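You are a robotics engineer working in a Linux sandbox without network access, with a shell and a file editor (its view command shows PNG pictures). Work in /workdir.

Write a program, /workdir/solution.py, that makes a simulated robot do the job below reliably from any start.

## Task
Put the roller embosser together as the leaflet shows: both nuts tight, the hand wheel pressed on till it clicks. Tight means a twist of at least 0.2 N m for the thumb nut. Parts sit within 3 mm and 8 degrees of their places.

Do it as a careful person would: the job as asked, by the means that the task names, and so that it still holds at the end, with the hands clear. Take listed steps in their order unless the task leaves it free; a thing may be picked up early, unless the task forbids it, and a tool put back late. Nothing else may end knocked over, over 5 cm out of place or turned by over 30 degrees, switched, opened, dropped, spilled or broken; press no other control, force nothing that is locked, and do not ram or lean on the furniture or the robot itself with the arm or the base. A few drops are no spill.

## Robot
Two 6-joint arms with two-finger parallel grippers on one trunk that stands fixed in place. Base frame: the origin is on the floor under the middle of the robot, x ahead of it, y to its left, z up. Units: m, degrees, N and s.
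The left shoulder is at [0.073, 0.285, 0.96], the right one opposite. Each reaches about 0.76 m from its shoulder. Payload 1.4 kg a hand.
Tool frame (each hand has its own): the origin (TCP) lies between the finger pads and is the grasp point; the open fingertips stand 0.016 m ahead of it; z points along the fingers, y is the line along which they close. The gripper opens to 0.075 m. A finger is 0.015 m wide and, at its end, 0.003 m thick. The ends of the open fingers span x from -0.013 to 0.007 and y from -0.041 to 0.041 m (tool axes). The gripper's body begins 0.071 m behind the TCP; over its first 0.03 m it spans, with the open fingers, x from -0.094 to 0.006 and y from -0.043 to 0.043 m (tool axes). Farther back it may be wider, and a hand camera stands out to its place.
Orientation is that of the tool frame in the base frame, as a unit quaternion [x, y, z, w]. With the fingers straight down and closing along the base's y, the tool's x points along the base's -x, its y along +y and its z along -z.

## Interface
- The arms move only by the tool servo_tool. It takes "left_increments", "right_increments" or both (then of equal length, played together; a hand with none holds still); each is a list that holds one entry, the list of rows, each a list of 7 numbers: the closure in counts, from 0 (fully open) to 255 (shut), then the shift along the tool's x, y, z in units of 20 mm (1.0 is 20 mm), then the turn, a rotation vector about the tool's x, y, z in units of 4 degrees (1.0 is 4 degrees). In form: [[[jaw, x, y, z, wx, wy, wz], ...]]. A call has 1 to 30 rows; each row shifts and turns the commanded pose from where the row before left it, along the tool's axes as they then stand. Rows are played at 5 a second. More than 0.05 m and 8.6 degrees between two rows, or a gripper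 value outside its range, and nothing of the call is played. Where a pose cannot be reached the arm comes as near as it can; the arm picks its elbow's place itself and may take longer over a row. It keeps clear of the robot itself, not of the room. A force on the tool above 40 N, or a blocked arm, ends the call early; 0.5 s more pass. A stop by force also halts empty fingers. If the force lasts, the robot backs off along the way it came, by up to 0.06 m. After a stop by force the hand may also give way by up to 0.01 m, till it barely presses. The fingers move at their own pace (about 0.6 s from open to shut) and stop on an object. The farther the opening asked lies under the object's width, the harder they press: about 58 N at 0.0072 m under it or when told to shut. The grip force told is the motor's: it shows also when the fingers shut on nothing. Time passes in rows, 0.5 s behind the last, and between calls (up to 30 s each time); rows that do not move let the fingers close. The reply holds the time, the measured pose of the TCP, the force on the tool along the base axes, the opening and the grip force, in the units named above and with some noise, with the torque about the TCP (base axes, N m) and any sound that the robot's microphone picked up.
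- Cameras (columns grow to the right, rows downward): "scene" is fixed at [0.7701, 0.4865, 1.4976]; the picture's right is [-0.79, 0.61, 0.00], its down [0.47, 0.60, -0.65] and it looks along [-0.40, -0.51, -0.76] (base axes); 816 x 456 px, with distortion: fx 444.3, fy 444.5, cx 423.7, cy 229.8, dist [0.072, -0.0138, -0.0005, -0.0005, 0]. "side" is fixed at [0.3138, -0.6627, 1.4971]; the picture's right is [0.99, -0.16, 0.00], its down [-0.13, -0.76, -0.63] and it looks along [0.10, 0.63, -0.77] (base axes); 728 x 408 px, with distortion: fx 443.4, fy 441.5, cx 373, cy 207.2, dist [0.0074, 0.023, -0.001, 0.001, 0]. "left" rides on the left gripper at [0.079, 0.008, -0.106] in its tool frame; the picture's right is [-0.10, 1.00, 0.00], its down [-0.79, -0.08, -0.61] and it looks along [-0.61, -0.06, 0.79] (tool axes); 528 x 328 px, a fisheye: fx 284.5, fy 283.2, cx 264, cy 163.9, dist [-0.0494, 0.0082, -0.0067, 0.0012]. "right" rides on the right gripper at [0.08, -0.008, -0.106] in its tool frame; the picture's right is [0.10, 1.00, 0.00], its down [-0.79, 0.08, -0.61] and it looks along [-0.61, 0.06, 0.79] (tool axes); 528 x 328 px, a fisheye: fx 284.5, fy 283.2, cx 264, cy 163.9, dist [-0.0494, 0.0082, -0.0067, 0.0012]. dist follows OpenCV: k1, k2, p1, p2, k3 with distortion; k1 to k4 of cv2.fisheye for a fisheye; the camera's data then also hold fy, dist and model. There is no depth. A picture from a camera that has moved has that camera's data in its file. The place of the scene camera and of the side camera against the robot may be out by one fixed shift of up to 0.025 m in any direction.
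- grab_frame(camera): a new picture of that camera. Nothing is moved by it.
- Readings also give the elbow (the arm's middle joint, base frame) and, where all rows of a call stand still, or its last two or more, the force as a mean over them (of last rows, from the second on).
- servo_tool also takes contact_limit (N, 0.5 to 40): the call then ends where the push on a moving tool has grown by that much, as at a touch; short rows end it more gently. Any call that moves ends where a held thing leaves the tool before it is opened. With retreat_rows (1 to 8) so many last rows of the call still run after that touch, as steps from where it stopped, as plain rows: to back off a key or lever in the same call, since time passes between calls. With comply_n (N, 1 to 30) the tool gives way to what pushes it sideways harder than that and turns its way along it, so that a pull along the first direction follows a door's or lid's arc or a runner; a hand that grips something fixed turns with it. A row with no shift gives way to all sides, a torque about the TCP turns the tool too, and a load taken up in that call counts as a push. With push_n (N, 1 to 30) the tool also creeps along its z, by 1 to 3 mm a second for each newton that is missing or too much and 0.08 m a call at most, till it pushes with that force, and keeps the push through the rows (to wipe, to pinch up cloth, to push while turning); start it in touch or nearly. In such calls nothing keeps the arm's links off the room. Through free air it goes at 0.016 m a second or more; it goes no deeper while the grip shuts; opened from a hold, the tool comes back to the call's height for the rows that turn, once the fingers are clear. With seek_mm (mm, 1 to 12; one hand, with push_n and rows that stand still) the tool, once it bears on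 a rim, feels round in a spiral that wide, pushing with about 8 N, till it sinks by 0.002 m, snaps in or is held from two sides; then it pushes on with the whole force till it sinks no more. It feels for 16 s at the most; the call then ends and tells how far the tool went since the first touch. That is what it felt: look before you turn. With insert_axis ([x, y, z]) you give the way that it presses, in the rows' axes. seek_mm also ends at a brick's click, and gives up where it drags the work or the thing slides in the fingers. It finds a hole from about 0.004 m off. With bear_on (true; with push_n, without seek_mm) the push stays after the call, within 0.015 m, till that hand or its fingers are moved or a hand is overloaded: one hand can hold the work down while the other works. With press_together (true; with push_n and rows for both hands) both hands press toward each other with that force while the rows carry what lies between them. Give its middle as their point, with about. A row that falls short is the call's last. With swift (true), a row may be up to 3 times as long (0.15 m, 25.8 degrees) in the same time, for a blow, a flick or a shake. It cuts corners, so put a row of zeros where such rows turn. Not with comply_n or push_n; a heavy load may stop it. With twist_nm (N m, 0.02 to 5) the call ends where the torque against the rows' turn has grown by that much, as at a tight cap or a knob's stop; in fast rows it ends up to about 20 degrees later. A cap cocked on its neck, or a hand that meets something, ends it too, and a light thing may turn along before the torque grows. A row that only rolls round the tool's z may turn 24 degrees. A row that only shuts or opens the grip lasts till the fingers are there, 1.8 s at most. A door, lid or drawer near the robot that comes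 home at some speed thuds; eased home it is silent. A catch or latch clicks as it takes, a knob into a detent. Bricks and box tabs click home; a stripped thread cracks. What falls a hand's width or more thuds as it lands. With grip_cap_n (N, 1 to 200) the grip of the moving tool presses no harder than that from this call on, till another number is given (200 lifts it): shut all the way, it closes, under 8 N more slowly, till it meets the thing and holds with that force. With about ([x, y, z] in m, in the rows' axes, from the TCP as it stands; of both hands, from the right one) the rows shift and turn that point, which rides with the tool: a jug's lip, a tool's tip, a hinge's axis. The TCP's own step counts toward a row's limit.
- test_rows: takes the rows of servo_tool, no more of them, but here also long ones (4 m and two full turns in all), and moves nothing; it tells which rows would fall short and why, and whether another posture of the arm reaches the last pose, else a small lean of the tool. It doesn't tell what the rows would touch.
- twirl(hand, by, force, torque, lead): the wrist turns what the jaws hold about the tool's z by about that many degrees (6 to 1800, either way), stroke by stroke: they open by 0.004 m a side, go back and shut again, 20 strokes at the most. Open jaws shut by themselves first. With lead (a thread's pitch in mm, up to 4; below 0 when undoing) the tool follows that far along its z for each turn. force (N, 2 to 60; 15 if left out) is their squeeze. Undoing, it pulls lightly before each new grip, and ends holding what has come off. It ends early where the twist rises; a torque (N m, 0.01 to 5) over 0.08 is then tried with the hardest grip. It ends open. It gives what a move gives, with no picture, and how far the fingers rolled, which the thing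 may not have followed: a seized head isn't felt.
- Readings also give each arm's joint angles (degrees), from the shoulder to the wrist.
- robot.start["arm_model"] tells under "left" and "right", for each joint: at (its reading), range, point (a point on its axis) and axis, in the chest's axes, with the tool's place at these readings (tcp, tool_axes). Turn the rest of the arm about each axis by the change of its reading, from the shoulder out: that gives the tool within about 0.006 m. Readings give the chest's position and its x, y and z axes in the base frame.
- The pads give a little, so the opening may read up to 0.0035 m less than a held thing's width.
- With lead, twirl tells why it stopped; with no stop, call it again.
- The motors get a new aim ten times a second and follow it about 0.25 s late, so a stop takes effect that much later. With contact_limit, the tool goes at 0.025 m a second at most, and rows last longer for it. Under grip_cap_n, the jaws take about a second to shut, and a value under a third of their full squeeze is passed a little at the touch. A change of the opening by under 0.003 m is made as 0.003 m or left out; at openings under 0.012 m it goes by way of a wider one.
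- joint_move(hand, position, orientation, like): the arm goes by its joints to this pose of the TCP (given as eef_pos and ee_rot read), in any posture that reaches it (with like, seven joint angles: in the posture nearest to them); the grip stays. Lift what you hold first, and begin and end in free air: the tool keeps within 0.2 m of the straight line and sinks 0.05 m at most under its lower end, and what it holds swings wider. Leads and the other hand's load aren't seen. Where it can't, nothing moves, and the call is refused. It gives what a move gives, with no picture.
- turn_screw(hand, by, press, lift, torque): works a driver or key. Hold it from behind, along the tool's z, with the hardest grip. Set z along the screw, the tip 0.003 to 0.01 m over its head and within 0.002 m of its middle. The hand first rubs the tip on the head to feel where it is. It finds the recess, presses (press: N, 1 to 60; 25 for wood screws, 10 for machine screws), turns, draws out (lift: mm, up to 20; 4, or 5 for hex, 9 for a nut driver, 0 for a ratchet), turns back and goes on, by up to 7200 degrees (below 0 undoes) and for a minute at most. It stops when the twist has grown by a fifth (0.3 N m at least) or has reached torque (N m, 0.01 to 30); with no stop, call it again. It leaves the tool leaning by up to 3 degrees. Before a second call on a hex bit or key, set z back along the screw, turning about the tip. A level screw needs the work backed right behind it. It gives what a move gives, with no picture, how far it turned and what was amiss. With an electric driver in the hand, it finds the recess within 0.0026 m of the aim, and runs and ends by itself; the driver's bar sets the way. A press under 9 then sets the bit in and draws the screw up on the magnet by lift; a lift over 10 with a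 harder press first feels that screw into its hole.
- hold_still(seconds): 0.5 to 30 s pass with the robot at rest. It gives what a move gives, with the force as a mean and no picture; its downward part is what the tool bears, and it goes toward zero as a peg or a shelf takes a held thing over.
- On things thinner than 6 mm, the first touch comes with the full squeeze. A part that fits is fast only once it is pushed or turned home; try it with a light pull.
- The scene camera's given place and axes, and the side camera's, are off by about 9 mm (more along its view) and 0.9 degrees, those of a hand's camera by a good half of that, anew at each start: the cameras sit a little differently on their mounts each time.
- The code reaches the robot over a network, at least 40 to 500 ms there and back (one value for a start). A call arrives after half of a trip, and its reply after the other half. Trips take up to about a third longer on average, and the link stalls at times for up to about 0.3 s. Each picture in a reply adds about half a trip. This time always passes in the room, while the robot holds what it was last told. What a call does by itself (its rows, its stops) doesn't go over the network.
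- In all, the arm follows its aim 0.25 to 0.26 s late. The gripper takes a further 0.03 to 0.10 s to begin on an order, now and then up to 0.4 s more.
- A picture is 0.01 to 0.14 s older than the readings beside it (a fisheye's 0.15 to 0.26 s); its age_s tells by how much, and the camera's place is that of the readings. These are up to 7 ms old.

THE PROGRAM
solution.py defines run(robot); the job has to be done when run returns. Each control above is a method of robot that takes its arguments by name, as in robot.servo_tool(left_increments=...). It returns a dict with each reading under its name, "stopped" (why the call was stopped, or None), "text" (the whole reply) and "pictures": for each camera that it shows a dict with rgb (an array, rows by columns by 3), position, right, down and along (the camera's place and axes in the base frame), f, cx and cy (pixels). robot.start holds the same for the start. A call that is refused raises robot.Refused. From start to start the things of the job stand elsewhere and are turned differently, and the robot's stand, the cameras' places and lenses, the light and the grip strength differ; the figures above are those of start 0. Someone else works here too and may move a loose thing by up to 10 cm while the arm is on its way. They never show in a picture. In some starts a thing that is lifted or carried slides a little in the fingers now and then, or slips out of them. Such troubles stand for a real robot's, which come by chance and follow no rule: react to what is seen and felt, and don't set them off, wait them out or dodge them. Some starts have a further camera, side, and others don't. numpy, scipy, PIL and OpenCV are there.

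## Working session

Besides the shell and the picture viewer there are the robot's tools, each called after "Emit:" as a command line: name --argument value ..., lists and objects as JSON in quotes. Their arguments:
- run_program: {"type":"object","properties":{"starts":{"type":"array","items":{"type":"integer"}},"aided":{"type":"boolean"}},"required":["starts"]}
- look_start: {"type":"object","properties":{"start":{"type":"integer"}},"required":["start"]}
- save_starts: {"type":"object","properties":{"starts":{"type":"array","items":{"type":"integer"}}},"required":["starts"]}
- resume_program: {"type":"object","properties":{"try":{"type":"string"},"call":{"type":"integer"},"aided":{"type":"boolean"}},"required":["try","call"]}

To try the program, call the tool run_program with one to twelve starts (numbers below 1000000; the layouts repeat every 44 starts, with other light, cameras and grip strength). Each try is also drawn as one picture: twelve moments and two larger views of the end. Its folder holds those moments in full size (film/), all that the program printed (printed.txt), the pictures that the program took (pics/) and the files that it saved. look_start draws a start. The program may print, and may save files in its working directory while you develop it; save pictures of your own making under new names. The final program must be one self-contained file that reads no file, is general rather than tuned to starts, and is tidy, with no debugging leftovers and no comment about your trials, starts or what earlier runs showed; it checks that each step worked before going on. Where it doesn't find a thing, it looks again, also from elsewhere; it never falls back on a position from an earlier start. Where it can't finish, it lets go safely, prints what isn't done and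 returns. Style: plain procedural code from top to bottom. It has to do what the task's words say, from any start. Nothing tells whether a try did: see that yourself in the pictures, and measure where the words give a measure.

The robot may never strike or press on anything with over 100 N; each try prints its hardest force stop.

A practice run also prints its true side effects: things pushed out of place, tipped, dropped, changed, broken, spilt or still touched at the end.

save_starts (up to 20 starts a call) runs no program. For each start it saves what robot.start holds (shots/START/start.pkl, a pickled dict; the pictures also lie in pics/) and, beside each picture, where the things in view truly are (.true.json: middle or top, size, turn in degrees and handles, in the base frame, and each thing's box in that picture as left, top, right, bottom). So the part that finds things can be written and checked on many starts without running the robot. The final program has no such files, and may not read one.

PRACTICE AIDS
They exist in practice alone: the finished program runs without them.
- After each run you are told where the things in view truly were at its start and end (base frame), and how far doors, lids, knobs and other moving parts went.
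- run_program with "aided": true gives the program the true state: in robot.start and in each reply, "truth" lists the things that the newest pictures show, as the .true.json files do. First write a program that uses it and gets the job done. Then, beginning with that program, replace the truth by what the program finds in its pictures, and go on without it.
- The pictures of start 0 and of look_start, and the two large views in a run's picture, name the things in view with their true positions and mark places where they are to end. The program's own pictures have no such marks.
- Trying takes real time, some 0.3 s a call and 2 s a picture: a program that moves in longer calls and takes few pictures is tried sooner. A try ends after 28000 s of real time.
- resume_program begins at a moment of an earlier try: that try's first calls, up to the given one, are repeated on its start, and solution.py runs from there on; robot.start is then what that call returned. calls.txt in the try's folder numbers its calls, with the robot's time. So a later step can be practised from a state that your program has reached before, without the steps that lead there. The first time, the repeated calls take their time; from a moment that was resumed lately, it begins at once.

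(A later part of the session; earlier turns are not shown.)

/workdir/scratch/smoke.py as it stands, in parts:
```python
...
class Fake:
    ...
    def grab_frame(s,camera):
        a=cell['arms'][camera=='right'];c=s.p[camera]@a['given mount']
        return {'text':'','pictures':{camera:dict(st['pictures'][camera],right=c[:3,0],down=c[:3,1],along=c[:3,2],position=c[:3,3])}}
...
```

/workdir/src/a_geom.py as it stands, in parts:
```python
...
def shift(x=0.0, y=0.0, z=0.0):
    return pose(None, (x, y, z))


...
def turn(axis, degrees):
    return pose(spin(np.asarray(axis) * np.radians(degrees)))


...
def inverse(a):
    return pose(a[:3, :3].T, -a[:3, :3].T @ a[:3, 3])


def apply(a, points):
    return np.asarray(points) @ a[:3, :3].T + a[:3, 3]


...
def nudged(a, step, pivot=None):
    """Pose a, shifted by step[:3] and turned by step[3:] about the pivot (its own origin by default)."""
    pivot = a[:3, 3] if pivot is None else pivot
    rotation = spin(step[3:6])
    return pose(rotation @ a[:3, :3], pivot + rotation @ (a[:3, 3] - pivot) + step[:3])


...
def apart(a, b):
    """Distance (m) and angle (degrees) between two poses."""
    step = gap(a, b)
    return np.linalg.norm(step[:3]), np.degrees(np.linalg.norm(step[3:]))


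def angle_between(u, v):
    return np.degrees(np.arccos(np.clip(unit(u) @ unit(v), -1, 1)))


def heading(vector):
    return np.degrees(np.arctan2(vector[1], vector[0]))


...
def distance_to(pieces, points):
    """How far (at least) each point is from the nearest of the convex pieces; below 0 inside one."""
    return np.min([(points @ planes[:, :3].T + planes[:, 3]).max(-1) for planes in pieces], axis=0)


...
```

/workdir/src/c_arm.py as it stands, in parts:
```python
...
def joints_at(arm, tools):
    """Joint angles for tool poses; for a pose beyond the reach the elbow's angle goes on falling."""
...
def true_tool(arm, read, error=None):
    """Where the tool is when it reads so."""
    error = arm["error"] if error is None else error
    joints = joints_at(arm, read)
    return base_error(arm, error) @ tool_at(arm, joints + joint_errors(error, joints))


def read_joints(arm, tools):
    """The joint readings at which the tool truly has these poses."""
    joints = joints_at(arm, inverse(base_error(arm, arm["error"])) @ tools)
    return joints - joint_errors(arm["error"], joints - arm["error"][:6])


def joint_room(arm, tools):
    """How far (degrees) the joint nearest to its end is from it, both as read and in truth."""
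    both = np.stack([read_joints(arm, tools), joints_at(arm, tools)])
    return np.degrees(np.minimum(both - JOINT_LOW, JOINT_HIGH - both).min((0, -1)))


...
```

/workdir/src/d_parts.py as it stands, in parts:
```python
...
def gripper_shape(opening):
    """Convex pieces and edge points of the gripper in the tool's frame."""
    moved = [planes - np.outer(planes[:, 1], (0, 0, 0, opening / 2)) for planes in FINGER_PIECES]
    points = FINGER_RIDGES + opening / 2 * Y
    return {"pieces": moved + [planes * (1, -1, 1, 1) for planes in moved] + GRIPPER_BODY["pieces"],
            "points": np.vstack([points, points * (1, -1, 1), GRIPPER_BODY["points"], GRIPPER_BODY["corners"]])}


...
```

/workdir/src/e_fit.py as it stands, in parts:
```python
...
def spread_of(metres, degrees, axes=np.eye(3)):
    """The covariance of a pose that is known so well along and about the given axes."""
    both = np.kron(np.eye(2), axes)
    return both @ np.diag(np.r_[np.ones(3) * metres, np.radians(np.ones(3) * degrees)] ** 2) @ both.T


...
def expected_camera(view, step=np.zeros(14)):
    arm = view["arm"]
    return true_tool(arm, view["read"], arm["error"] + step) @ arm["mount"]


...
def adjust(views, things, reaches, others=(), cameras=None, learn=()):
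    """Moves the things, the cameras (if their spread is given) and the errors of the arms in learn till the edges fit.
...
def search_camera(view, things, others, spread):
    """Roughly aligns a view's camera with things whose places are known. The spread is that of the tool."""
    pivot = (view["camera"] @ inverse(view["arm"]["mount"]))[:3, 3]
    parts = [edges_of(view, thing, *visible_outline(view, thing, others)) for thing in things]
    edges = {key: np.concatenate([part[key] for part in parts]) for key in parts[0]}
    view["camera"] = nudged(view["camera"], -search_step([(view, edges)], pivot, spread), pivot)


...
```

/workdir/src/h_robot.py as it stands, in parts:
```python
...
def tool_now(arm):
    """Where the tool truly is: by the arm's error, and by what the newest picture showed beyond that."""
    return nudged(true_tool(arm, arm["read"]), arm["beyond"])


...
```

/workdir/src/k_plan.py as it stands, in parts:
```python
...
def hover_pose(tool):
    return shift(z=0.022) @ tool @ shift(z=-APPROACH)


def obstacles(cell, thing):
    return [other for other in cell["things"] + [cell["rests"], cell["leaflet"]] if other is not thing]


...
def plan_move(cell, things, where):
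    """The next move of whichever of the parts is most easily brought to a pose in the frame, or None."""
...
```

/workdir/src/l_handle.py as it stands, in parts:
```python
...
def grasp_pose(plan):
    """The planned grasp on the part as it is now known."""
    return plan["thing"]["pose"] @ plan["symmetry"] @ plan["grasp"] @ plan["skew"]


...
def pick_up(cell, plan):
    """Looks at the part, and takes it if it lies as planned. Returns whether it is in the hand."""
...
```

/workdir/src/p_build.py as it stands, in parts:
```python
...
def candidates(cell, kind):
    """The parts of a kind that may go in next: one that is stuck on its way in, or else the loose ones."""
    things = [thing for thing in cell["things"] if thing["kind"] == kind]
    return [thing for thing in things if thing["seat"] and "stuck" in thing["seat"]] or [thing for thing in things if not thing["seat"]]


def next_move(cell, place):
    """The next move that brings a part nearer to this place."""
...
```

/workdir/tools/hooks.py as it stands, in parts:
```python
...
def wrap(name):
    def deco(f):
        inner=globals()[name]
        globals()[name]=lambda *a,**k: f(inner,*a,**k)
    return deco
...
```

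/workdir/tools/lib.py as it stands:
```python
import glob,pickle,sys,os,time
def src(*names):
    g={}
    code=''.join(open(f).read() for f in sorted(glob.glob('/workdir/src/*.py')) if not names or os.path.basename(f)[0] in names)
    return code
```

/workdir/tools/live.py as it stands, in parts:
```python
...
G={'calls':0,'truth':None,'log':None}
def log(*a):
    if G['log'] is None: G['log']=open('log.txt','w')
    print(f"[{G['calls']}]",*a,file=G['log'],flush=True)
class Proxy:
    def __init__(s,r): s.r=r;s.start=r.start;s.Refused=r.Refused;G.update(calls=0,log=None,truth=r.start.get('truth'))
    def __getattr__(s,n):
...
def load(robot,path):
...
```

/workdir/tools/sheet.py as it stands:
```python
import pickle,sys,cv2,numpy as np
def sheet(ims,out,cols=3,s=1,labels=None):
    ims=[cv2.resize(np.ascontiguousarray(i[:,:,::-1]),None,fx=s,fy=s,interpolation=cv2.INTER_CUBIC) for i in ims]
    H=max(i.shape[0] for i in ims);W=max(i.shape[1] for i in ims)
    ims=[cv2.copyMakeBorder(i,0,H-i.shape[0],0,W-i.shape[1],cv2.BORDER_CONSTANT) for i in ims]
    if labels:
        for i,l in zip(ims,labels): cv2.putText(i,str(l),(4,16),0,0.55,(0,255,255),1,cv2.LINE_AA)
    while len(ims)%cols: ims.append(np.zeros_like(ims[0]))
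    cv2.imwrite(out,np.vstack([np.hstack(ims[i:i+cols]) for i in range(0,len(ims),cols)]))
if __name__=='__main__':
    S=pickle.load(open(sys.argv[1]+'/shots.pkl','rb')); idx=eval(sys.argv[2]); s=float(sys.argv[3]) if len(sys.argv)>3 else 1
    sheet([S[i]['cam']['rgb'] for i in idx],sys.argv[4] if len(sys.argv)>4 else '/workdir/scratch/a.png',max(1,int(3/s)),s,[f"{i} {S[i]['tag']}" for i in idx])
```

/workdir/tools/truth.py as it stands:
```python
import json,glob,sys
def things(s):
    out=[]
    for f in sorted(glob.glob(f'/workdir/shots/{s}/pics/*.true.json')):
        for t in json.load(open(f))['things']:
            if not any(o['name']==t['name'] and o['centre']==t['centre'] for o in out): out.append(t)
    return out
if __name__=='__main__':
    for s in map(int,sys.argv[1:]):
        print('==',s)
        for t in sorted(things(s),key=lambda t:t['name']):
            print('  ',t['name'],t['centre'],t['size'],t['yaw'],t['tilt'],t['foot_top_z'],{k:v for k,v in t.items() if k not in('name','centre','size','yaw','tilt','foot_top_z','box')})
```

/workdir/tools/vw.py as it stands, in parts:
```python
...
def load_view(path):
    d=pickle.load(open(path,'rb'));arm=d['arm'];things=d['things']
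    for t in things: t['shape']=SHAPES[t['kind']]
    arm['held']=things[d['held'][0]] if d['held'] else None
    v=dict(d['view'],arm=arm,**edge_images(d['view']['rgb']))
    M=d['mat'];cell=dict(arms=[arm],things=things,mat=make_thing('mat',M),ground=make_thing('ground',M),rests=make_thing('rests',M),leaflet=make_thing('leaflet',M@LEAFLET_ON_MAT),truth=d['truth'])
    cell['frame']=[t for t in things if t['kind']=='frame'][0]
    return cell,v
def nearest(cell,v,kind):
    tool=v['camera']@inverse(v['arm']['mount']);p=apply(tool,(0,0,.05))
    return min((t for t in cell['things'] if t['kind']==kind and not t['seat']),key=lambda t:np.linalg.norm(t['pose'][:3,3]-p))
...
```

View /workdir/scratch/v.png

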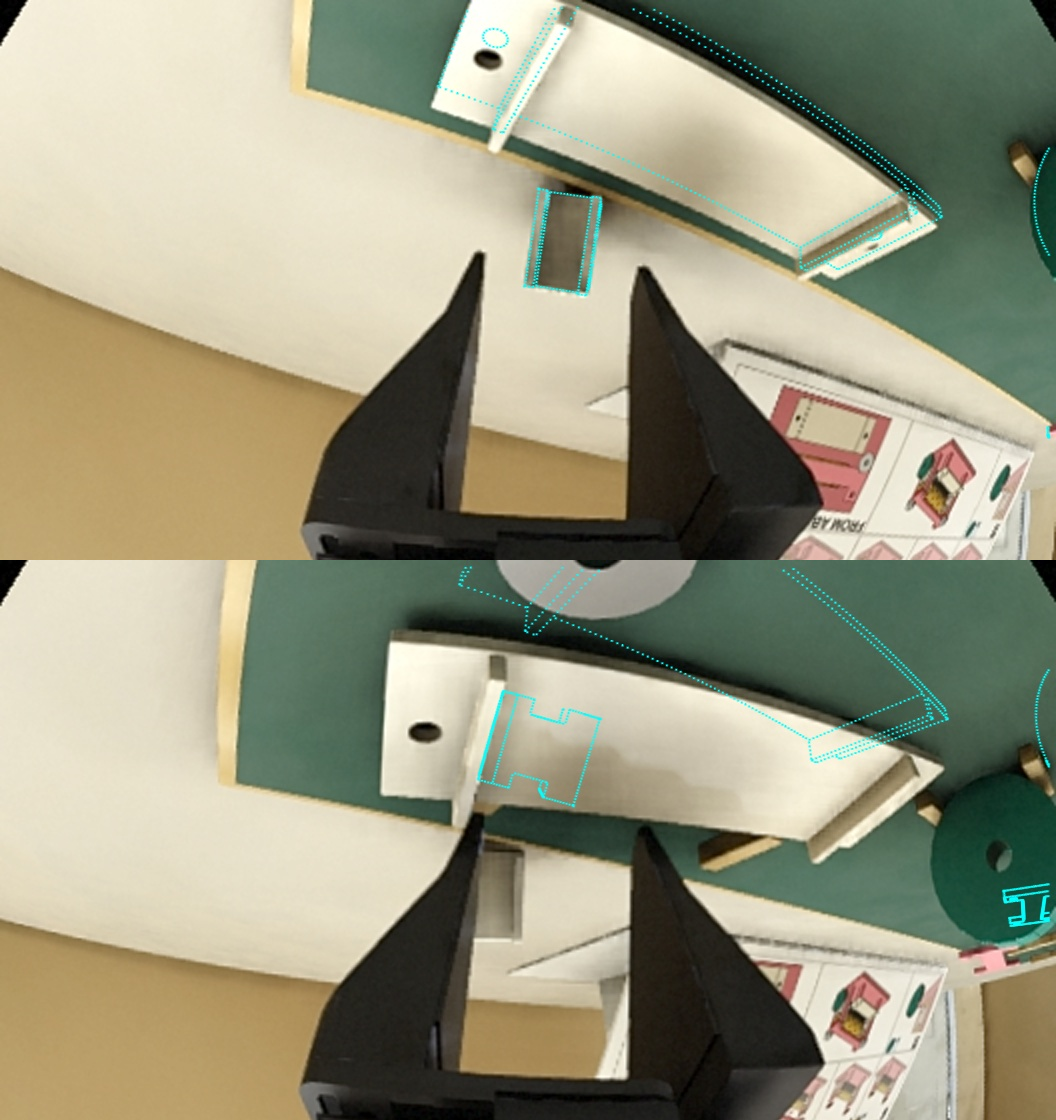

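```bash
cd /workdir && cat src/e_fit.py; cat tools/vw.py
```

```text
# ---------------------------------------------------------------- fitting shapes to the views

def spread_of(metres, degrees, axes=np.eye(3)):
    """The covariance of a pose that is known so well along and about the given axes."""
    both = np.kron(np.eye(2), axes)
    return both @ np.diag(np.r_[np.ones(3) * metres, np.radians(np.ones(3) * degrees)] ** 2) @ both.T


def make_thing(kind, where, spread=None):
    return {"kind": kind, "shape": SHAPES[kind], "pose": where, "spread": spread, "seat": None, "unsure": False}


STAND = make_thing("stand", np.eye(4))


def make_view(arm, picture, opening):
    view = {"rgb": picture["rgb"], "lens": {key: picture[key] for key in ("f", "fy", "cx", "cy", "dist")}, "arm": arm,
            "opening": opening, "read": given_pose(picture) @ inverse(arm["given mount"]), **edge_images(picture["rgb"])}
    view["camera"] = expected_camera(view)
    return view


def expected_camera(view, step=np.zeros(14)):
    arm = view["arm"]
    return true_tool(arm, view["read"], arm["error"] + step) @ arm["mount"]


def hidden(view, points, others):
    """Which points the gripper or one of the other things covers."""
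    mount, eye = view["arm"]["mount"], view["camera"][:3, 3]
    in_tool = apply(mount @ inverse(view["camera"]), points)
    covered = blocked(gripper_shape(view["opening"])["pieces"][:7], in_tool, mount[:3, 3], 0.7 * MM, 1.2 * MM)
    lines = unit(points - eye)
    for other in list(others) + [STAND] * int(eye[0] < 0.17):
        near = (np.linalg.norm(np.cross(lines, other["pose"][:3, 3] - eye), axis=1) < other["shape"]["radius"] + MM) & ~covered
        if near.any() and other["kind"] != "mat":
            back = inverse(other["pose"])
            covered[near] = blocked(other["shape"]["pieces"], apply(back, points[near]), apply(back, eye), 0.4 * MM, 1.5 * MM)
    return covered


def visible_outline(view, thing, others):
    """The points and tangents, in the thing's frame, of the edges that the view can show."""
    where = inverse(view["camera"]) @ thing["pose"]
    points, tangents = outline(thing["shape"], inverse(where)[:3, 3])
    keep = in_picture(view, project(view["lens"], apply(where, points)), -20)
    keep[keep] = ~hidden(view, apply(thing["pose"], points[keep]), [other for other in others if other is not thing])
    return points[keep], tangents[keep]


def edges_of(view, thing, points, tangents):
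    return drawn_edges(view, inverse(view["camera"]) @ thing["pose"], points, tangents, thing["shape"]["step"])


def edge_terms(view, edges, reach):
    """How far each edge point has to move, its weight, and how well the picture already bears it out."""
    offsets, sure = match_edges(view, edges, reach)
    weights = 0.5 * sure * edges["length"] / (1 + (offsets / (0.3 * reach)) ** 2) ** 2
    return offsets, weights, sure * np.exp(-0.5 * (offsets / 0.8) ** 2)


def adjust(views, things, reaches, others=(), cameras=None, learn=()):
    """Moves the things, the cameras (if their spread is given) and the errors of the arms in learn till the edges fit.

    Each thing gets the spread of the fit, the length of its edges in view (pixels) and the share of them that is borne out."""
    first_camera, first_arm = 6 * len(things), 6 * (len(things) + len(views))
    priors = [(thing.get("expected", thing["pose"]), np.linalg.inv(thing["spread"])) for thing in things]
    errors, outlines = [arm["error"] for arm in learn], {}
    for turn_number, reach in enumerate(reaches):
        size = first_arm + 14 * len(learn)
        matrix, pull = np.eye(size) * 1e-6, np.zeros(size)

        def add(columns, slopes, weights, wanted):
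            weighted = slopes.T * weights if weights.ndim == 1 else slopes.T @ weights
            matrix[np.ix_(columns, columns)] += weighted @ slopes
            pull[columns] += weighted @ wanted

        for j, thing in enumerate(things):
            own = np.arange(6 * j, 6 * j + 6)
            add(own, np.eye(6), priors[j][1], gap(thing["pose"], priors[j][0]))
            lengths, borne = 1e-9, 0.0
            for i, view in enumerate(views):
                if turn_number % 3 == 0:
                    outlines[i, j] = visible_outline(view, thing, others)
                edges = edges_of(view, thing, *outlines[i, j])
                if len(edges["points"]) > 5:
                    offsets, weights, agrees = edge_terms(view, edges, reach)
                    lengths, borne = lengths + edges["length"].sum(), borne + agrees @ edges["length"]
                    eye = view["camera"]
                    slopes, points = edges["slope"] @ eye[:3, :3].T, apply(eye, edges["points"])
                    slopes = np.c_[slopes, np.cross(points - thing["pose"][:3, 3], slopes), -slopes, -np.cross(points - eye[:3, 3], slopes)]
                    columns = own if cameras is None else np.r_[own, first_camera + 6 * i + np.arange(6)]
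                    add(columns, slopes[:, :len(columns)], weights, offsets)
            thing["seen"], thing["support"] = lengths, borne / lengths
        for i, view in enumerate(() if cameras is None else views):
            expected, columns, slopes = expected_camera(view), first_camera + 6 * i + np.arange(6), np.eye(6)
            for k, arm in enumerate(learn):
                if arm is view["arm"]:
                    columns = np.r_[columns, first_arm + 14 * k + np.arange(14)]
                    slopes = np.c_[slopes, np.transpose([gap(expected, expected_camera(view, step)) for step in np.eye(14) * 1e-4]) * -1e4]
            add(columns, slopes, np.linalg.inv(cameras), gap(view["camera"], expected))
        for k, arm in enumerate(learn):
            add(first_arm + 14 * k + np.arange(14), np.eye(14), arm["error weights"], errors[k] - arm["error"])
        spreads = np.linalg.inv(matrix)
        step = spreads @ pull
        for j, thing in enumerate(things):
            thing["pose"] = nudged(thing["pose"], step[6 * j:6 * j + 6])
            thing["fit spread"] = spreads[6 * j:6 * j + 6, 6 * j:6 * j + 6]
        for i, view in enumerate(views):
            view["camera"] = nudged(view["camera"], step[first_camera + 6 * i:][:6])
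        for k, arm in enumerate(learn):
            own = slice(first_arm + 14 * k, first_arm + 14 * k + 14)
            arm["error"], arm["fit weights"] = arm["error"] + step[own], np.linalg.inv(spreads[own, own])


def agreement(field, pixels, normals):
    """How well a line field bears out edges at these pixels (-1 to 1)."""
    found = sample(field, pixels)
    return found[..., 0] * (normals[..., 0] ** 2 - normals[..., 1] ** 2) + found[..., 1] * 2 * normals[..., 0] * normals[..., 1]


def find_mount(arm, views):
    """Finds where the camera sits on its hand from the fingers' outline. Returns the share of it that fits."""
    def edges_in(view, mount):
        return drawn_edges(view, inverse(mount), *finger_edges(view["opening"]), 0.8 * MM)

    mount = arm["given mount"]
    moves = np.stack(np.meshgrid(*[np.arange(-14, 14.1, 1.5) * MM] * 3), -1).reshape(-1, 3)
    scores = -np.linalg.norm(moves, axis=1)
    for view in views:
        edges = {key: values[::4] for key, values in edges_in(view, mount).items()}
        pixels = project(view["lens"], (edges["points"] - (moves @ mount[:3, :3])[:, None]).reshape(-1, 3))
        scores = scores + agreement(line_field(view, 1.5), pixels.reshape(len(moves), -1, 2), edges["normals"]).mean(1)
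    mount = shift(*moves[np.argmax(scores)]) @ mount
    for reach in (5, 4, 3, 3, 2, 2):
        matrix = np.linalg.inv(spread_of(6 * MM, 0.4))
        pull, support = matrix @ gap(mount, arm["given mount"]), []
        for view in views:
            edges = edges_in(view, mount)
            offsets, weights, agrees = edge_terms(view, edges, reach)
            slopes = -np.c_[edges["slope"] @ mount[:3, :3].T, np.cross(edges["points"], edges["slope"]) @ mount[:3, :3].T]
            matrix, pull = matrix + slopes.T * weights @ slopes / len(views), pull + slopes.T @ (weights * offsets) / len(views)
            support.append(agrees.mean())
        mount = nudged(mount, np.linalg.solve(matrix, pull))
    arm["mount"] = mount
    return max(support)


def thinned(edges, count):
    """So many of the edge points, evenly spread along the edges."""
    total = np.cumsum(edges["length"])
    chosen = np.searchsorted(total, spaced(0, total[-1], total[-1] / count))
    return {key: values[chosen] for key, values in edges.items()}


def search_step(shown, pivot, spread, count=700):
    """The small step of things that best brings their edges onto the lines of the views. Shown holds views with edges."""
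    rng, root, groups = np.random.default_rng(0), np.linalg.cholesky(spread), []
    for view, edges in shown:
        if edges["length"].sum() > 40:
            edges = thinned(edges, 120)
            drift = edges["drift"] @ view["camera"][:3, :3].T
            drift = np.dstack([drift, np.cross((apply(view["camera"], edges["points"]) - pivot)[:, None], drift)])
            groups.append((line_field(view, 2.0), edges, (drift @ root).reshape(-1, 6)))
    tries = np.vstack([np.zeros(6), rng.normal(size=(2 * count, 6))])
    for shrink in (0.5, 0.3, 0.18, 0.1, 0):
        scores = -0.004 * (tries ** 2).sum(1)
        for field, edges, drift in groups:
            scores += agreement(field, edges["pixels"] + (tries @ drift.T).reshape(len(tries), -1, 2), edges["normals"]).mean(1) / len(groups)
        best = tries[np.argsort(-scores)[:15]]
        tries = np.vstack([best, best[rng.integers(15, size=count // 2)] + shrink * rng.normal(size=(count // 2, 6))])
    return root @ best[0]


def search_camera(view, things, others, spread):
    """Roughly aligns a view's camera with things whose places are known. The spread is that of the tool."""
    pivot = (view["camera"] @ inverse(view["arm"]["mount"]))[:3, 3]
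    parts = [edges_of(view, thing, *visible_outline(view, thing, others)) for thing in things]
    edges = {key: np.concatenate([part[key] for part in parts]) for key in parts[0]}
    view["camera"] = nudged(view["camera"], -search_step([(view, edges)], pivot, spread), pivot)


def search_thing(views, thing, others):
    """Roughly aligns a thing with the views, within its spread."""
    shown = [(view, edges_of(view, thing, *visible_outline(view, thing, others))) for view in views]
    thing["pose"] = nudged(thing["pose"], search_step(shown, thing["pose"][:3, 3], thing["spread"]))
from off import *
def load_view(path):
    d=pickle.load(open(path,'rb'));arm=d['arm'];things=d['things']
    for t in things: t['shape']=SHAPES[t['kind']]
    arm['held']=things[d['held'][0]] if d['held'] else None
    v=dict(d['view'],arm=arm,**edge_images(d['view']['rgb']))
    M=d['mat'];cell=dict(arms=[arm],things=things,mat=make_thing('mat',M),ground=make_thing('ground',M),rests=make_thing('rests',M),leaflet=make_thing('leaflet',M@LEAFLET_ON_MAT),truth=d['truth'])
    cell['frame']=[t for t in things if t['kind']=='frame'][0]
    return cell,v
def nearest(cell,v,kind):
    tool=v['camera']@inverse(v['arm']['mount']);p=apply(tool,(0,0,.05))
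    return min((t for t in cell['things'] if t['kind']==kind and not t['seat']),key=lambda t:np.linalg.norm(t['pose'][:3,3]-p))
def true_of(cell,t):
    return min((u for u in cell['truth'] if NAME.get(u['name'])==t['kind']),key=lambda u:np.linalg.norm(t['pose'][:3,3]-u['centre']))
def cut(view,t,things=(),others=None,r=36,s=4):
    u=project(view['lens'],apply(inverse(view['camera']),t['pose'][:3,3][None]))[0]
    return cv2.getRectSubPix(drawn(view,things,others,s),(2*r*s,2*r*s),(float(u[0]*s),float(u[1]*s)))
def label(im,text):
    im=im.copy();cv2.putText(im,text,(2,12),0,.42,(255,255,0),1,cv2.LINE_AA);return im
def grid(ims,cols,name):
    ims=list(ims);ims+= [0*ims[0]]*(-len(ims)%cols)
    cv2.imwrite(name,np.vstack([np.hstack(ims[i:i+cols]) for i in range(0,len(ims),cols)])[:,:,::-1])
```

```bash
cd /workdir && export OMP_NUM_THREADS=1 OPENBLAS_NUM_THREADS=1 && cat > scratch/a1.py <<'E'
import sys,glob; sys.path[:0]=['/workdir/tools']
from vw import *
import re
fs=[]
for f in sorted(glob.glob('runs/03[4-6]_start*/log.txt')):
    for l in open(f):
        m=re.match(r'\[(\d+)\] hover \w+ .*match (\S+)',l)
        if m and float(m.group(2))<0.5: fs+=glob.glob(f[:-7]+'%03d_hover*.view'%int(m.group(1)))
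def al(cell,view,doubted,spread,cam):
    view['camera']=expected_camera(view)
    known = [thing for thing in cell["things"] if thing is not doubted and np.linalg.norm(thing["pose"][:3, 3] - view["camera"][:3, 3]) < 0.25 + thing["shape"]["radius"]]
    known = [dict(thing, spread=spread_of(0.7 * MM, 0.5)) for thing in [cell["mat"]] + known]
    search_camera(view, known, known, spread)
    adjust([view], known, (3, 3, 2), known, cam)
    return '%.2f/%4.0f'%(sum(thing["seen"] * thing["support"] for thing in known) / sum(thing["seen"] for thing in known),sum(thing["seen"] for thing in known))+str((gap(true_tool(view["arm"], view["read"]), view["camera"] @ inverse(view["arm"]["mount"]))*U).round(1))
print(np.sqrt(np.diag(CAMERA_SPREAD))*U)
for f in fs:
    cell,v=load_view(f);t=nearest(cell,v,f.split('_')[-1][:-5])
    print(f[5:],(t['pose'][:3,3]*1000).round(),al(cell,v,t,spread_of(2*MM,.5),CAMERA_SPREAD),al(cell,v,t,spread_of(5*MM,1.2),4*CAMERA_SPREAD))
E
python3 scratch/a1.py; grep -h "^\[[0-9]*\] hover" runs/03[4-6]_start*/log.txt | sed 's/.*match \([0-9.]*\).*/\1/' | cut -c1-3 | sort | uniq -c
```

```text
[1.2 1.2 1.2 0.3 0.3 0.3]
035_start39/293_hover_half.view [506. -79. 754.] 0.47/3621[-1.1  0.8  1.3 -0.1 -0.3  0.2] 0.46/3684[-1.2  1.   1.3 -0.1 -0.3  0.1]
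036_start176/150_hover_double.view [ 668. -285.  760.] 0.20/1585[-5.  -1.4 -5.1 -0.7  0.7  0.6] 0.83/1670[-7.5 -2.1 -8.3 -0.1  1.   0.2]
036_start176/160_hover_double.view [ 684. -289.  758.] 0.05/1178[ 2.4 -0.3  2.6  0.1 -0.3 -0.2] 0.07/1159[ 2.2 -0.7  4.8  0.6 -0.5 -0.4]
036_start469/161_hover_double.view [607.  15. 762.] 0.49/2980[ 0.1 -0.8 -0.  -0.  -0.3 -0.2] 0.50/2988[-0.1 -0.8  0.1 -0.  -0.5 -0.3]
036_start569/315_hover_bridge.view [549. 265. 752.] 0.45/1805[-1.4 -0.4 -0.   0.   0.2 -0. ] 0.46/1806[-1.6 -0.7  0.1  0.1  0.2 -0. ]
      1 0.0
      1 0.2
      3 0.4
     36 0.5
    107 0.6
    102 0.7
     55 0.8
     19 0.9
```

```bash
cd /workdir && export OMP_NUM_THREADS=1 OPENBLAS_NUM_THREADS=1 && cat > scratch/a2.py <<'E'
import sys; sys.path[:0]=['/workdir/tools']
from live import *
import live
live.log=lambda *a:print(*a)
cell=load(None,sys.argv[1]);k=int(sys.argv[2]);S=SEATS[k]
for t in candidates(cell,S['kind']): print(t['kind'],t['pose'][:3,3]*1000,t['pose'][:3,:3].T.ravel())
p=plan_move(cell,candidates(cell,S['kind']),cell['frame']['pose']@S['pose'])
if p:
    T=grasp_pose(p);a=p['arm'];print('tool',T[:3,3]*1000,'z',T[:3,2],'x',T[:3,0],'tilt',angle_between(T[:3,2],-Z),'joints',np.degrees(read_joints(a,T)),'room',joint_room(a,T))
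    for T1 in (T,hover_pose(T)):
        g=apply(T1,gripper_shape(p['opening'])['points'])
        print([(o['kind'],round(1000*distance_to(o['shape']['pieces'],apply(inverse(o['pose']),g)).min(),1)) for o in obstacles(cell,p['thing'])+[cell['ground']] if distance_to(o['shape']['pieces'],apply(inverse(o['pose']),g)).min()<.03])
    print(cell['arms'][1]['error'][:9]*57.3)
E
python3 scratch/a2.py runs/036_start176/s3.pkl 4; python3 scratch/a2.py runs/036_start270/s3.pkl 4
```

```text
double [ 663.67 -286.26  758.1 ] [-0.38  0.93  0.04 -0.82 -0.35  0.46  0.44  0.14  0.89]
double [265.32  14.03 749.24] [ 0.   -0.   -1.   -0.41  0.91 -0.    0.91  0.41 -0.  ]Traceback (most recent call last):
  File "/workdir/scratch/a2.py", line 7, in <module>
    p=plan_move(cell,candidates(cell,S['kind']),cell['frame']['pose']@S['pose'])
  File "HOOKS", line 6, in <lambda>
    np.set_printoptions(suppress=True,precision=2,linewidth=200)
                                           ^^^^^^^^^^^^^^^
  File "HOOKS", line 41, in _
    if t['kind'] in('flower','wheel') and not t['seat'] and t['pose'][1,0]>0: t['pose']=t['pose']@turn(Z,180)
                             ^^^^^^^^^
  File "HOOKS", line 8, in now
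    NAME={'embosser frame':'frame','half bearing':'half','double bearing':'double','spring pad':'pad','rubber roller':'rubber','flower roller':'flower','top bridge':'bridge','feed plate':'feed','thumb nut':'nut','hand wheel':'wheel'}
                                   ^^^^^^^^^^^^^
KeyError: 'reply'
Traceback (most recent call last):
  File "/workdir/scratch/a2.py", line 7, in <module>
    p=plan_move(cell,candidates(cell,S['kind']),cell['frame']['pose']@S['pose'])
  File "HOOKS", line 6, in <lambda>
    np.set_printoptions(suppress=True,precision=2,linewidth=200)
                                           ^^^^^^^^^^^^^^^
  File "HOOKS", line 41, in _
    if t['kind'] in('flower','wheel') and not t['seat'] and t['pose'][1,0]>0: t['pose']=t['pose']@turn(Z,180)
                             ^^^^^^^^^
  File "HOOKS", line 8, in now
    NAME={'embosser frame':'frame','half bearing':'half','double bearing':'double','spring pad':'pad','rubber roller':'rubber','flower roller':'flower','top bridge':'bridge','feed plate':'feed','thumb nut':'nut','hand wheel':'wheel'}
                                   ^^^^^^^^^^^^^
KeyError: 'reply'
```

```bash
cd /workdir && export OMP_NUM_THREADS=1 OPENBLAS_NUM_THREADS=1 && sed -i "s/S=SEATS\[k\]/S=SEATS[k];cell['reply']={'time_s':0}/" scratch/a2.py; python3 scratch/a2.py runs/036_start176/s3.pkl 4; python3 scratch/a2.py runs/036_start270/s3.pkl 4; python3 - <<'E'
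import sys; sys.path[:0]=['/workdir/tools']
from off import *
for s in (0,6): print([(t['centre'],t['tilt'],t['yaw']) for t in truth_of(s) if t['name']=='double bearing'])
E
python3 scratch/p3.py 6
```

```text
double [ 663.67 -286.26  758.1 ] [-0.38  0.93  0.04 -0.82 -0.35  0.46  0.44  0.14  0.89]
PLAN double t=0 cpu 4.2 right cost 102 moves 2 rise 4.3 open 38 w 19 skew 12
tool [ 652.54 -288.96  768.48] z [ 0.55  0.03 -0.83] x [-0.79 -0.3  -0.54] tilt 33.72448601907163 joints [  1.78  73.38  42.45  37.12   1.57 -14.33] room 6.448536855718771
[('feed', np.float64(12.9)), ('rests', np.float64(21.1)), ('leaflet', np.float64(7.2)), ('ground', np.float64(2.0))]
[('feed', np.float64(26.6))]
[-0.16  0.12  1.67 -6.76 -1.03 -2.   -0.69 -1.57  0.4 ]
double [265.32  14.03 749.24] [ 0.   -0.   -1.   -0.41  0.91 -0.    0.91  0.41 -0.  ]
PLAN double t=0 cpu 6.0 None
[([0.665, -0.282, 0.76], 24, 113.0), ([0.368, -0.414, 0.755], 0, -108.0)]
[([0.265, 0.013, 0.749], 90, 179.0), ([0.395, -0.412, 0.755], 0, 3.0)]
6 [430.  13.] 122 r32/32 0s | haR19 haR24 ruL21 doR6 doL149*~(5s) flL13 haR11 haR13 paR9 paR10 brL10 nuR13 nuR12 feR16 whR15 | strokes [180, 180] clamp [ 7.  9. 13.] 8s
```

```bash
cd /workdir && export OMP_NUM_THREADS=1 OPENBLAS_NUM_THREADS=1 && cat > scratch/a3.py <<'E'
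import sys,glob; sys.path[:0]=['/workdir/tools']
from vw import *
ims=[]
for n in ('125','150','160'):
    cell,v=load_view(f'runs/036_start176/{n}_hover_double.view');a=v['arm']
    print(n,[(t['name'],t['centre'],t['yaw'],t['tilt']) for t in cell['truth'] if t['name'] in('feed plate','double bearing','hand wheel')],[(t['kind'],(t['pose'][:3,3]*1000).round(1),round(heading(t['pose'][:3,0]))) for t in cell['things'] if t['kind'] in('feed','wheel')])
    print('read',v['read'][:3,3]*1000,'joints',np.degrees(joints_at(a,v['read'])),'tilt',angle_between(v['read'][:3,2],-Z))
    if n=='160':
        f=[t for t in cell['things'] if t['kind']=='feed'][0];T=[t for t in cell['truth'] if t['name']=='feed plate'][0]
        f['pose']=shift(*np.array(T['centre'])-(0,0,.0015))@turn(Z,T['yaw'])
    best=None
    for k in range(3):
        v['camera']=nudged(expected_camera(v),np.array([-1,0,-1,0,0,0])*k*7*MM)
        known=[dict(t,spread=spread_of(1.5*MM,1)) for t in [cell['mat']]+cell['things'] if t['kind']!='double']
        search_camera(v,known,known,spread_of(6*MM,1.5));adjust([v],known,(4,3,3,2),known,25*CAMERA_SPREAD)
        m=sum(t["seen"]*t["support"] for t in known)/sum(t["seen"] for t in known)
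        print('  ',round(m,2),gap(true_tool(a,v['read']),v['camera']@inverse(a['mount']))*U)
E
python3 scratch/a3.py; grep "hover\|look F" runs/036_start176/log.txt | cut -c1-60,95-190
```

```text
125 [('double bearing', [0.665, -0.282, 0.76], 113.0, 23), ('double bearing', [0.368, -0.414, 0.755], -108.0, 0), ('feed plate', [0.6, -0.27, 0.762], -90.0, 0), ('hand wheel', [0.526, -0.19, 0.773], -180.0, 90)] [('feed', array([ 599. , -274.5,  760.6]), 90), ('wheel', array([ 525.2, -194.5,  771.2]), -90)]
read [ 376.05 -409.66  811.35] joints [-19.71  36.86  96.37  51.45   1.15   0.06] tilt 4.8183280650486076
   0.69 [ 5.7  -2.76  1.52 -0.22 -0.46 -0.22]
   0.69 [ 5.67 -2.75  1.55 -0.22 -0.46 -0.22]
   0.69 [ 5.67 -2.73  1.52 -0.22 -0.47 -0.22]
150 [('double bearing', [0.665, -0.282, 0.76], 113.0, 23), ('double bearing', [0.438, -0.097, 0.802], -59.0, 0), ('feed plate', [0.6, -0.27, 0.762], -90.0, 0), ('hand wheel', [0.526, -0.19, 0.773], -180.0, 90)] [('feed', array([ 599. , -274.5,  760.6]), 90), ('wheel', array([ 525.2, -194.5,  771.2]), -90)]
read [ 640.75 -290.17  784.9 ] joints [  1.69  66.39  48.17  38.45   1.17 -14.06] tilt 27.012340461660617
   0.83 [-7.53 -2.17 -8.44 -0.04  1.03  0.2 ]
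   0.83 [-7.5  -2.17 -8.45 -0.03  1.01  0.23]
   0.83 [-7.54 -2.23 -8.49 -0.05  1.01  0.13]
160 [('double bearing', [0.667, -0.281, 0.76], 115.0, 21), ('double bearing', [0.438, -0.097, 0.802], -59.0, 0), ('feed plate', [0.566, -0.278, 0.76], -76.0, 8), ('hand wheel', [0.526, -0.19, 0.773], -180.0, 90)] [('feed', array([ 599. , -274.5,  760.6]), 90), ('wheel', array([ 525.2, -194.5,  771.2]), -90)]
read [ 646.33 -292.91  786.97] joints [ -2.4   63.34  55.57  30.26  15.81 -18.79] tilt 34.28351671750907
   0.15 [ -2.23  -3.39 -15.01  -2.85   0.9   -0.36]
   0.13 [ -2.22   0.04 -16.68  -1.99   0.97   0.12]
   0.15 [ -4.21   3.46 -13.74  -2.95  -0.16   1.96]
[26] look F0.60 [-0.68  0.99 -0.05]
[41] hover True 0.62 [-0.08  0.28  0.58  0.    0.   -0.02] m1 -0.1   0.2  -0.04]
[48] look F0.64 [-0.52  0.14 -0.05] P0.45/361 slip [-1.83 -02.32  1.01 80.87  2.2  -0.14 -0.09] true []
[62] look F0.53 [-0.67  0.42 -0.07]
[64] hover True 0.57 [-0.36  0.25  0.04  0.   -0.    0.24] m6 -0.29 -0.66  0.06]
[71] look F0.62 [0.71 2.14 0.23] P0.53/358 slip [ 0.94  0.157  6.6  77.67 -3.85 -0.35 -0.63] true [(array([-3.7,  6.6, 78. ]), 3)]
[74] look F0.61 [1.48 1.11 0.01] P0.51/370 slip [ 0.97 -0.045  1.97 74.31 -0.88 -0.47 -0.06] true [(array([ 1. ,  2.7, 73. ]), 0)]
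[82] look F0.62 [ 0.72  0.69 -0.09] P0.51/347 slip [ 0.87  04.02 -0.44 72.7  -1.63 -0.52  0.38] true [(array([-3.3, -0.6, 73. ]), 1)]
[96] look F0.62 [-1.67 -2.95 -0.05]
[99] hover True 0.50 [ 0.45 -0.33 -0.35 -0.04  0.    0.4 ] m2  0.17  0.08  0.14]
[106] look F0.67 [-1.04 -1.28 -0.11] P0.57/673 slip [-1.84 - 0.45 -1.39 73.28  0.34 -2.48  0.25] true [(array([10.6, -1.7, 73. ]), 89)]
[110] look F0.62 [ 0.18 -0.81 -0.06] P0.50/675 slip [-2.01 - 0.94  1.13 24.75 -0.26  0.45 -0.27] true [(array([10.8,  0.5, 25. ]), 92)]
[122] look F0.62 [ 0.4   0.11 -0.07]
[125] hover True 0.58 [-0.67  0.63 -0.26 -0.01  0.   -0.89] 76 -0.25 -0.63 -0.32]
[134] look F0.61 [1.54 1.23 0.23] P0.58/484 slip [ 2.11 -0.002  6.76 72.26 -2.19 -0.12 -0.18] true [(array([ 2.5,  6.9, 72. ]), 2)]
[147] look F0.51 [-1.85 -0.15 -0.15]
[150] hover True 0.65 [ 4.7   0.98  1.8  -3.48  1.58  1.05] 15 -0.7   0.69  0.58]
[160] hover True 0.41 [16.08 -3.54 -1.99 50.47 12.46 72.01] 56  0.15 -0.31 -0.2 ]
```

```bash
cd /workdir && cat >> tools/hooks.py <<'E'
@wrap('take_in')
def _(f,cell,reply):
    r=f(cell,reply)
    if G.get('moves') is None: G['moves']=open('moves.txt','w')
    for a in cell['arms']:
        if 'aim' in a and (apart(a['read'],a.get('_last',np.eye(4)))[0]>.0005 or abs(a['opening']-a.get('_w',0))>.001):
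            print(f"[{G['calls']}]",a['hand'][0],(a['read'][:3,3]*1000).round(1),'tilt %.0f'%angle_between(a['read'][:3,2],-Z),'F',reply[a['hand']+'_wrist_force'],'w %.1f'%(1000*a['opening']),file=G['moves'],flush=True)
        a['_last'],a['_w']=a['read'],a['opening']
    return r
E
sed -i "s/G.update(calls=0,log=None,/G.update(calls=0,log=None,moves=None,/" tools/live.py
cat > solution.py <<'E'
import sys; sys.path.insert(0,'/workdir/tools')
import live
from live import *
def run(robot):
    P=Proxy(robot);cell=load(P,'/workdir/runs/036_start176/s3.pkl');G['loud']=1
    f=live.play
    def play_(cell,paths,**k):
        r=f(cell,paths,**k);robot.grab_frame(camera='right');T=robot.grab_frame(camera='scene')['truth']
        log('    ',[(t['name'][:4],t['centre'],t['yaw'],t['tilt']) for t in T if t['name'] in('feed plate','double bearing') and t['centre'][0]>.5],tool_now(cell['arms'][1])[:3,3]*1000);return r
    live.play=play_
    for _ in range(2):
        plan=next_move(cell,SEATS[4])
        if pick_up(cell,plan): break
E
```

```text
(no output)
```

Emit:
resume_program --try "036_start176" --call 147 --aided true

```text
start 176: the program ran to its end; ended at 228 s after 25 calls; force stops 0; side effects: em middle0 is still touched; picture: runs/037_start176/film.png
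truly, at the start (base frame, m): embosser frame middle [0.457, -0.013, 0.805], turned -145.0 degrees; half bearing middle [0.38, -0.279, 0.756], turned 3.0 degrees; double bearing middle [0.665, -0.282, 0.76], turned 113.0 degrees; half bearing middle [0.39, -0.342, 0.756], turned -90.0 degrees; spring pad middle [0.359, -0.226, 0.755], turned -160.0 degrees; half bearing middle [0.522, -0.377, 0.756], turned -32.0 degrees; double bearing middle [0.368, -0.414, 0.755], turned -108.0 degrees; half bearing middle [0.456, -0.18, 0.756], turned -90.0 degrees; spring pad middle [0.43, -0.315, 0.755], turned 0.0 degrees; rubber roller middle [0.404, 0.241, 0.764], turned 0.0 degrees; flower roller middle [0.481, 0.25, 0.764], turned -180.0 degrees; top bridge middle [0.637, 0.224, 0.752], turned 78.0 degrees; feed plate middle [0.6, -0.27, 0.762], turned -90.0 degrees; thumb nut middle [0.472, -0.399, 0.745], turned -137.0 degrees; thumb nut middle [0.53, -0.33, 0.754], turned 90.0 degrees; hand wheel middle [0.526, -0.19, 0.773], turned -180.0 degrees
truly, at the end (base frame, m): embosser frame middle [0.412, -0.019, 0.805], turned 121.0 degrees; half bearing middle [0.356, 0.041, 0.78], turned 121.0 degrees; double bearing middle [0.657, -0.283, 0.776], turned 104.0 degrees; half bearing middle [0.39, -0.342, 0.756], turned -90.0 degrees; spring pad middle [0.359, -0.226, 0.755], turned -160.0 degrees; half bearing middle [0.437, -0.097, 0.78], turned -59.0 degrees; double bearing middle [0.438, -0.097, 0.802], turned -59.0 degrees; half bearing middle [0.456, -0.18, 0.756], turned -90.0 degrees; spring pad middle [0.43, -0.315, 0.755], turned 0.0 degrees; rubber roller middle [0.392, -0.019, 0.787], turned -149.0 degrees; flower roller middle [0.481, 0.25, 0.764],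 turned -180.0 degrees; top bridge middle [0.637, 0.224, 0.752], turned 78.0 degrees; feed plate middle [0.6, -0.27, 0.762], turned -90.0 degrees; thumb nut middle [0.472, -0.399, 0.745], turned -137.0 degrees; thumb nut middle [0.53, -0.33, 0.754], turned 90.0 degrees; hand wheel middle [0.526, -0.19, 0.773], turned -180.0 degrees
```

```bash
cd /workdir && cut -c1-200 runs/037_start176/log.txt; cat runs/037_start176/moves.txt
```

```text
[147] PLAN double t=210 cpu 4.3 right cost 102 moves 2 rise 4.3 open 38 w 19 skew 12
[148]        lag [-2.46  1.56 -2.23  1.16 -1.62 -0.22] F [0.8, 0.4, -0.3] T [0.02, -0.01, -0.01] w 0.0403 
[148]      [('doub', [0.665, -0.282, 0.76], 113.0, 23), ('feed', [0.6, -0.27, 0.762], -90.0, 0)] [ 639.45 -288.08  803.55]
[149] hover True 0.63 [ 1.15 -0.11  0.88 -2.6  -0.28  0.17] match 0.82 beyond [-5.29 -0.31 -7.17 -0.32  0.86  0.32]
[150]        lag [-0.75 -1.09 -0.35  1.57 -1.97 -0.39] F [3.3, 0.4, 0.2] T [0.03, 0.02, 0.0] w 0.0372 
[150]      [('doub', [0.665, -0.282, 0.76], 113.0, 23), ('feed', [0.6, -0.27, 0.762], -90.0, 0)] [ 645.18 -291.45  786.23]
[151]        lag [-2.29 -0.95 -3.16  1.36 -1.74 -0.64] F [2.5, -0.7, 0.4] T [0.04, 0.05, 0.01] w 0.0372 
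[151]      [('doub', [0.665, -0.282, 0.76], 113.0, 23), ('feed', [0.6, -0.27, 0.762], -90.0, 0)] [ 642.21 -288.81  781.54]
[152]        lag [-2.98 -1.47 -4.91  1.33 -1.57 -0.76] F [-7.5, -0.7, 0.6] T [0.01, -0.07, -0.01] w 0.0372 
[152]      [('doub', [0.665, -0.282, 0.76], 113.0, 23), ('feed', [0.6, -0.27, 0.762], -90.0, 0)] [ 642.64 -289.14  781.94]
[153]        lag [-1.06  0.44 -0.76  1.23 -1.74 -0.55] F [-2.1, -0.9, 1.4] T [-0.02, 0.03, 0.01] w 0.0372 
[153]      [('doub', [0.665, -0.282, 0.76], 113.0, 23), ('feed', [0.6, -0.27, 0.762], -90.0, 0)] [ 655.53 -286.69  773.6 ]
[154]        lag [ 0.58  0.77  0.46  1.19 -2.25 -0.35] F [2.4, -0.1, -0.3] T [0.02, 0.04, -0.02] w 0.0372 
[154]      [('doub', [0.665, -0.282, 0.76], 113.0, 23), ('feed', [0.6, -0.27, 0.762], -90.0, 0)] [ 655.39 -288.03  771.42]
[155]        lag [ 0.78  0.67 -0.34  1.24 -2.26 -0.57] F [-4.43, -0.11, 1.02] T [-0.02, 0.01, -0.01] w 0.0186 
[155]      [('doub', [0.665, -0.282, 0.762], 103.0, 22), ('feed', [0.6, -0.27, 0.762], -90.0, 0)] [ 655.6  -288.12  770.63]
[156]        lag [ -5.93  -0.06 -13.98   1.18  -0.39  -0.55] F [2.1, 0.7, -1.8] T [-0.01, -0.02, 0.01] w 0.0186 
[156]      [('doub', [0.657, -0.283, 0.776], 104.0, 24), ('feed', [0.6, -0.27, 0.762], -90.0, 0)] [ 649.15 -288.68  785.77]
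[156] take True w 18.6 [ 2.47  0.   -0.19  0.    0.51  0.  ]
[147] l [ 308.6  390.  1016.2] tilt 9 F [1.4, -0.1, -1.0] w 35.2
[147] r [ 425.5 -124.   874.7] tilt 30 F [2.0, -0.5, 0.2] w 24.3
[148] r [ 639.1 -286.6  784.4] tilt 29 F [0.8, 0.4, -0.3] w 40.3
[150] r [ 649.7 -290.   773.7] tilt 28 F [3.3, 0.4, 0.2] w 37.2
[151] r [ 646.7 -287.6  769.3] tilt 28 F [2.5, -0.7, 0.4] w 37.2
[152] r [ 647.1 -287.9  769.7] tilt 28 F [-7.5, -0.7, 0.6] w 37.2
[153] r [ 659.4 -285.6  760.6] tilt 28 F [-2.1, -0.9, 1.4] w 37.2
[154] r [ 659.4 -286.9  758.3] tilt 29 F [2.4, -0.1, -0.3] w 37.2
[155] r [ 659.6 -287.   757.5] tilt 29 F [-0.7, 0.1, 0.5] w 18.6
[156] r [ 652.9 -287.4  773.7] tilt 27 F [2.1, 0.7, -1.8] w 18.6
```

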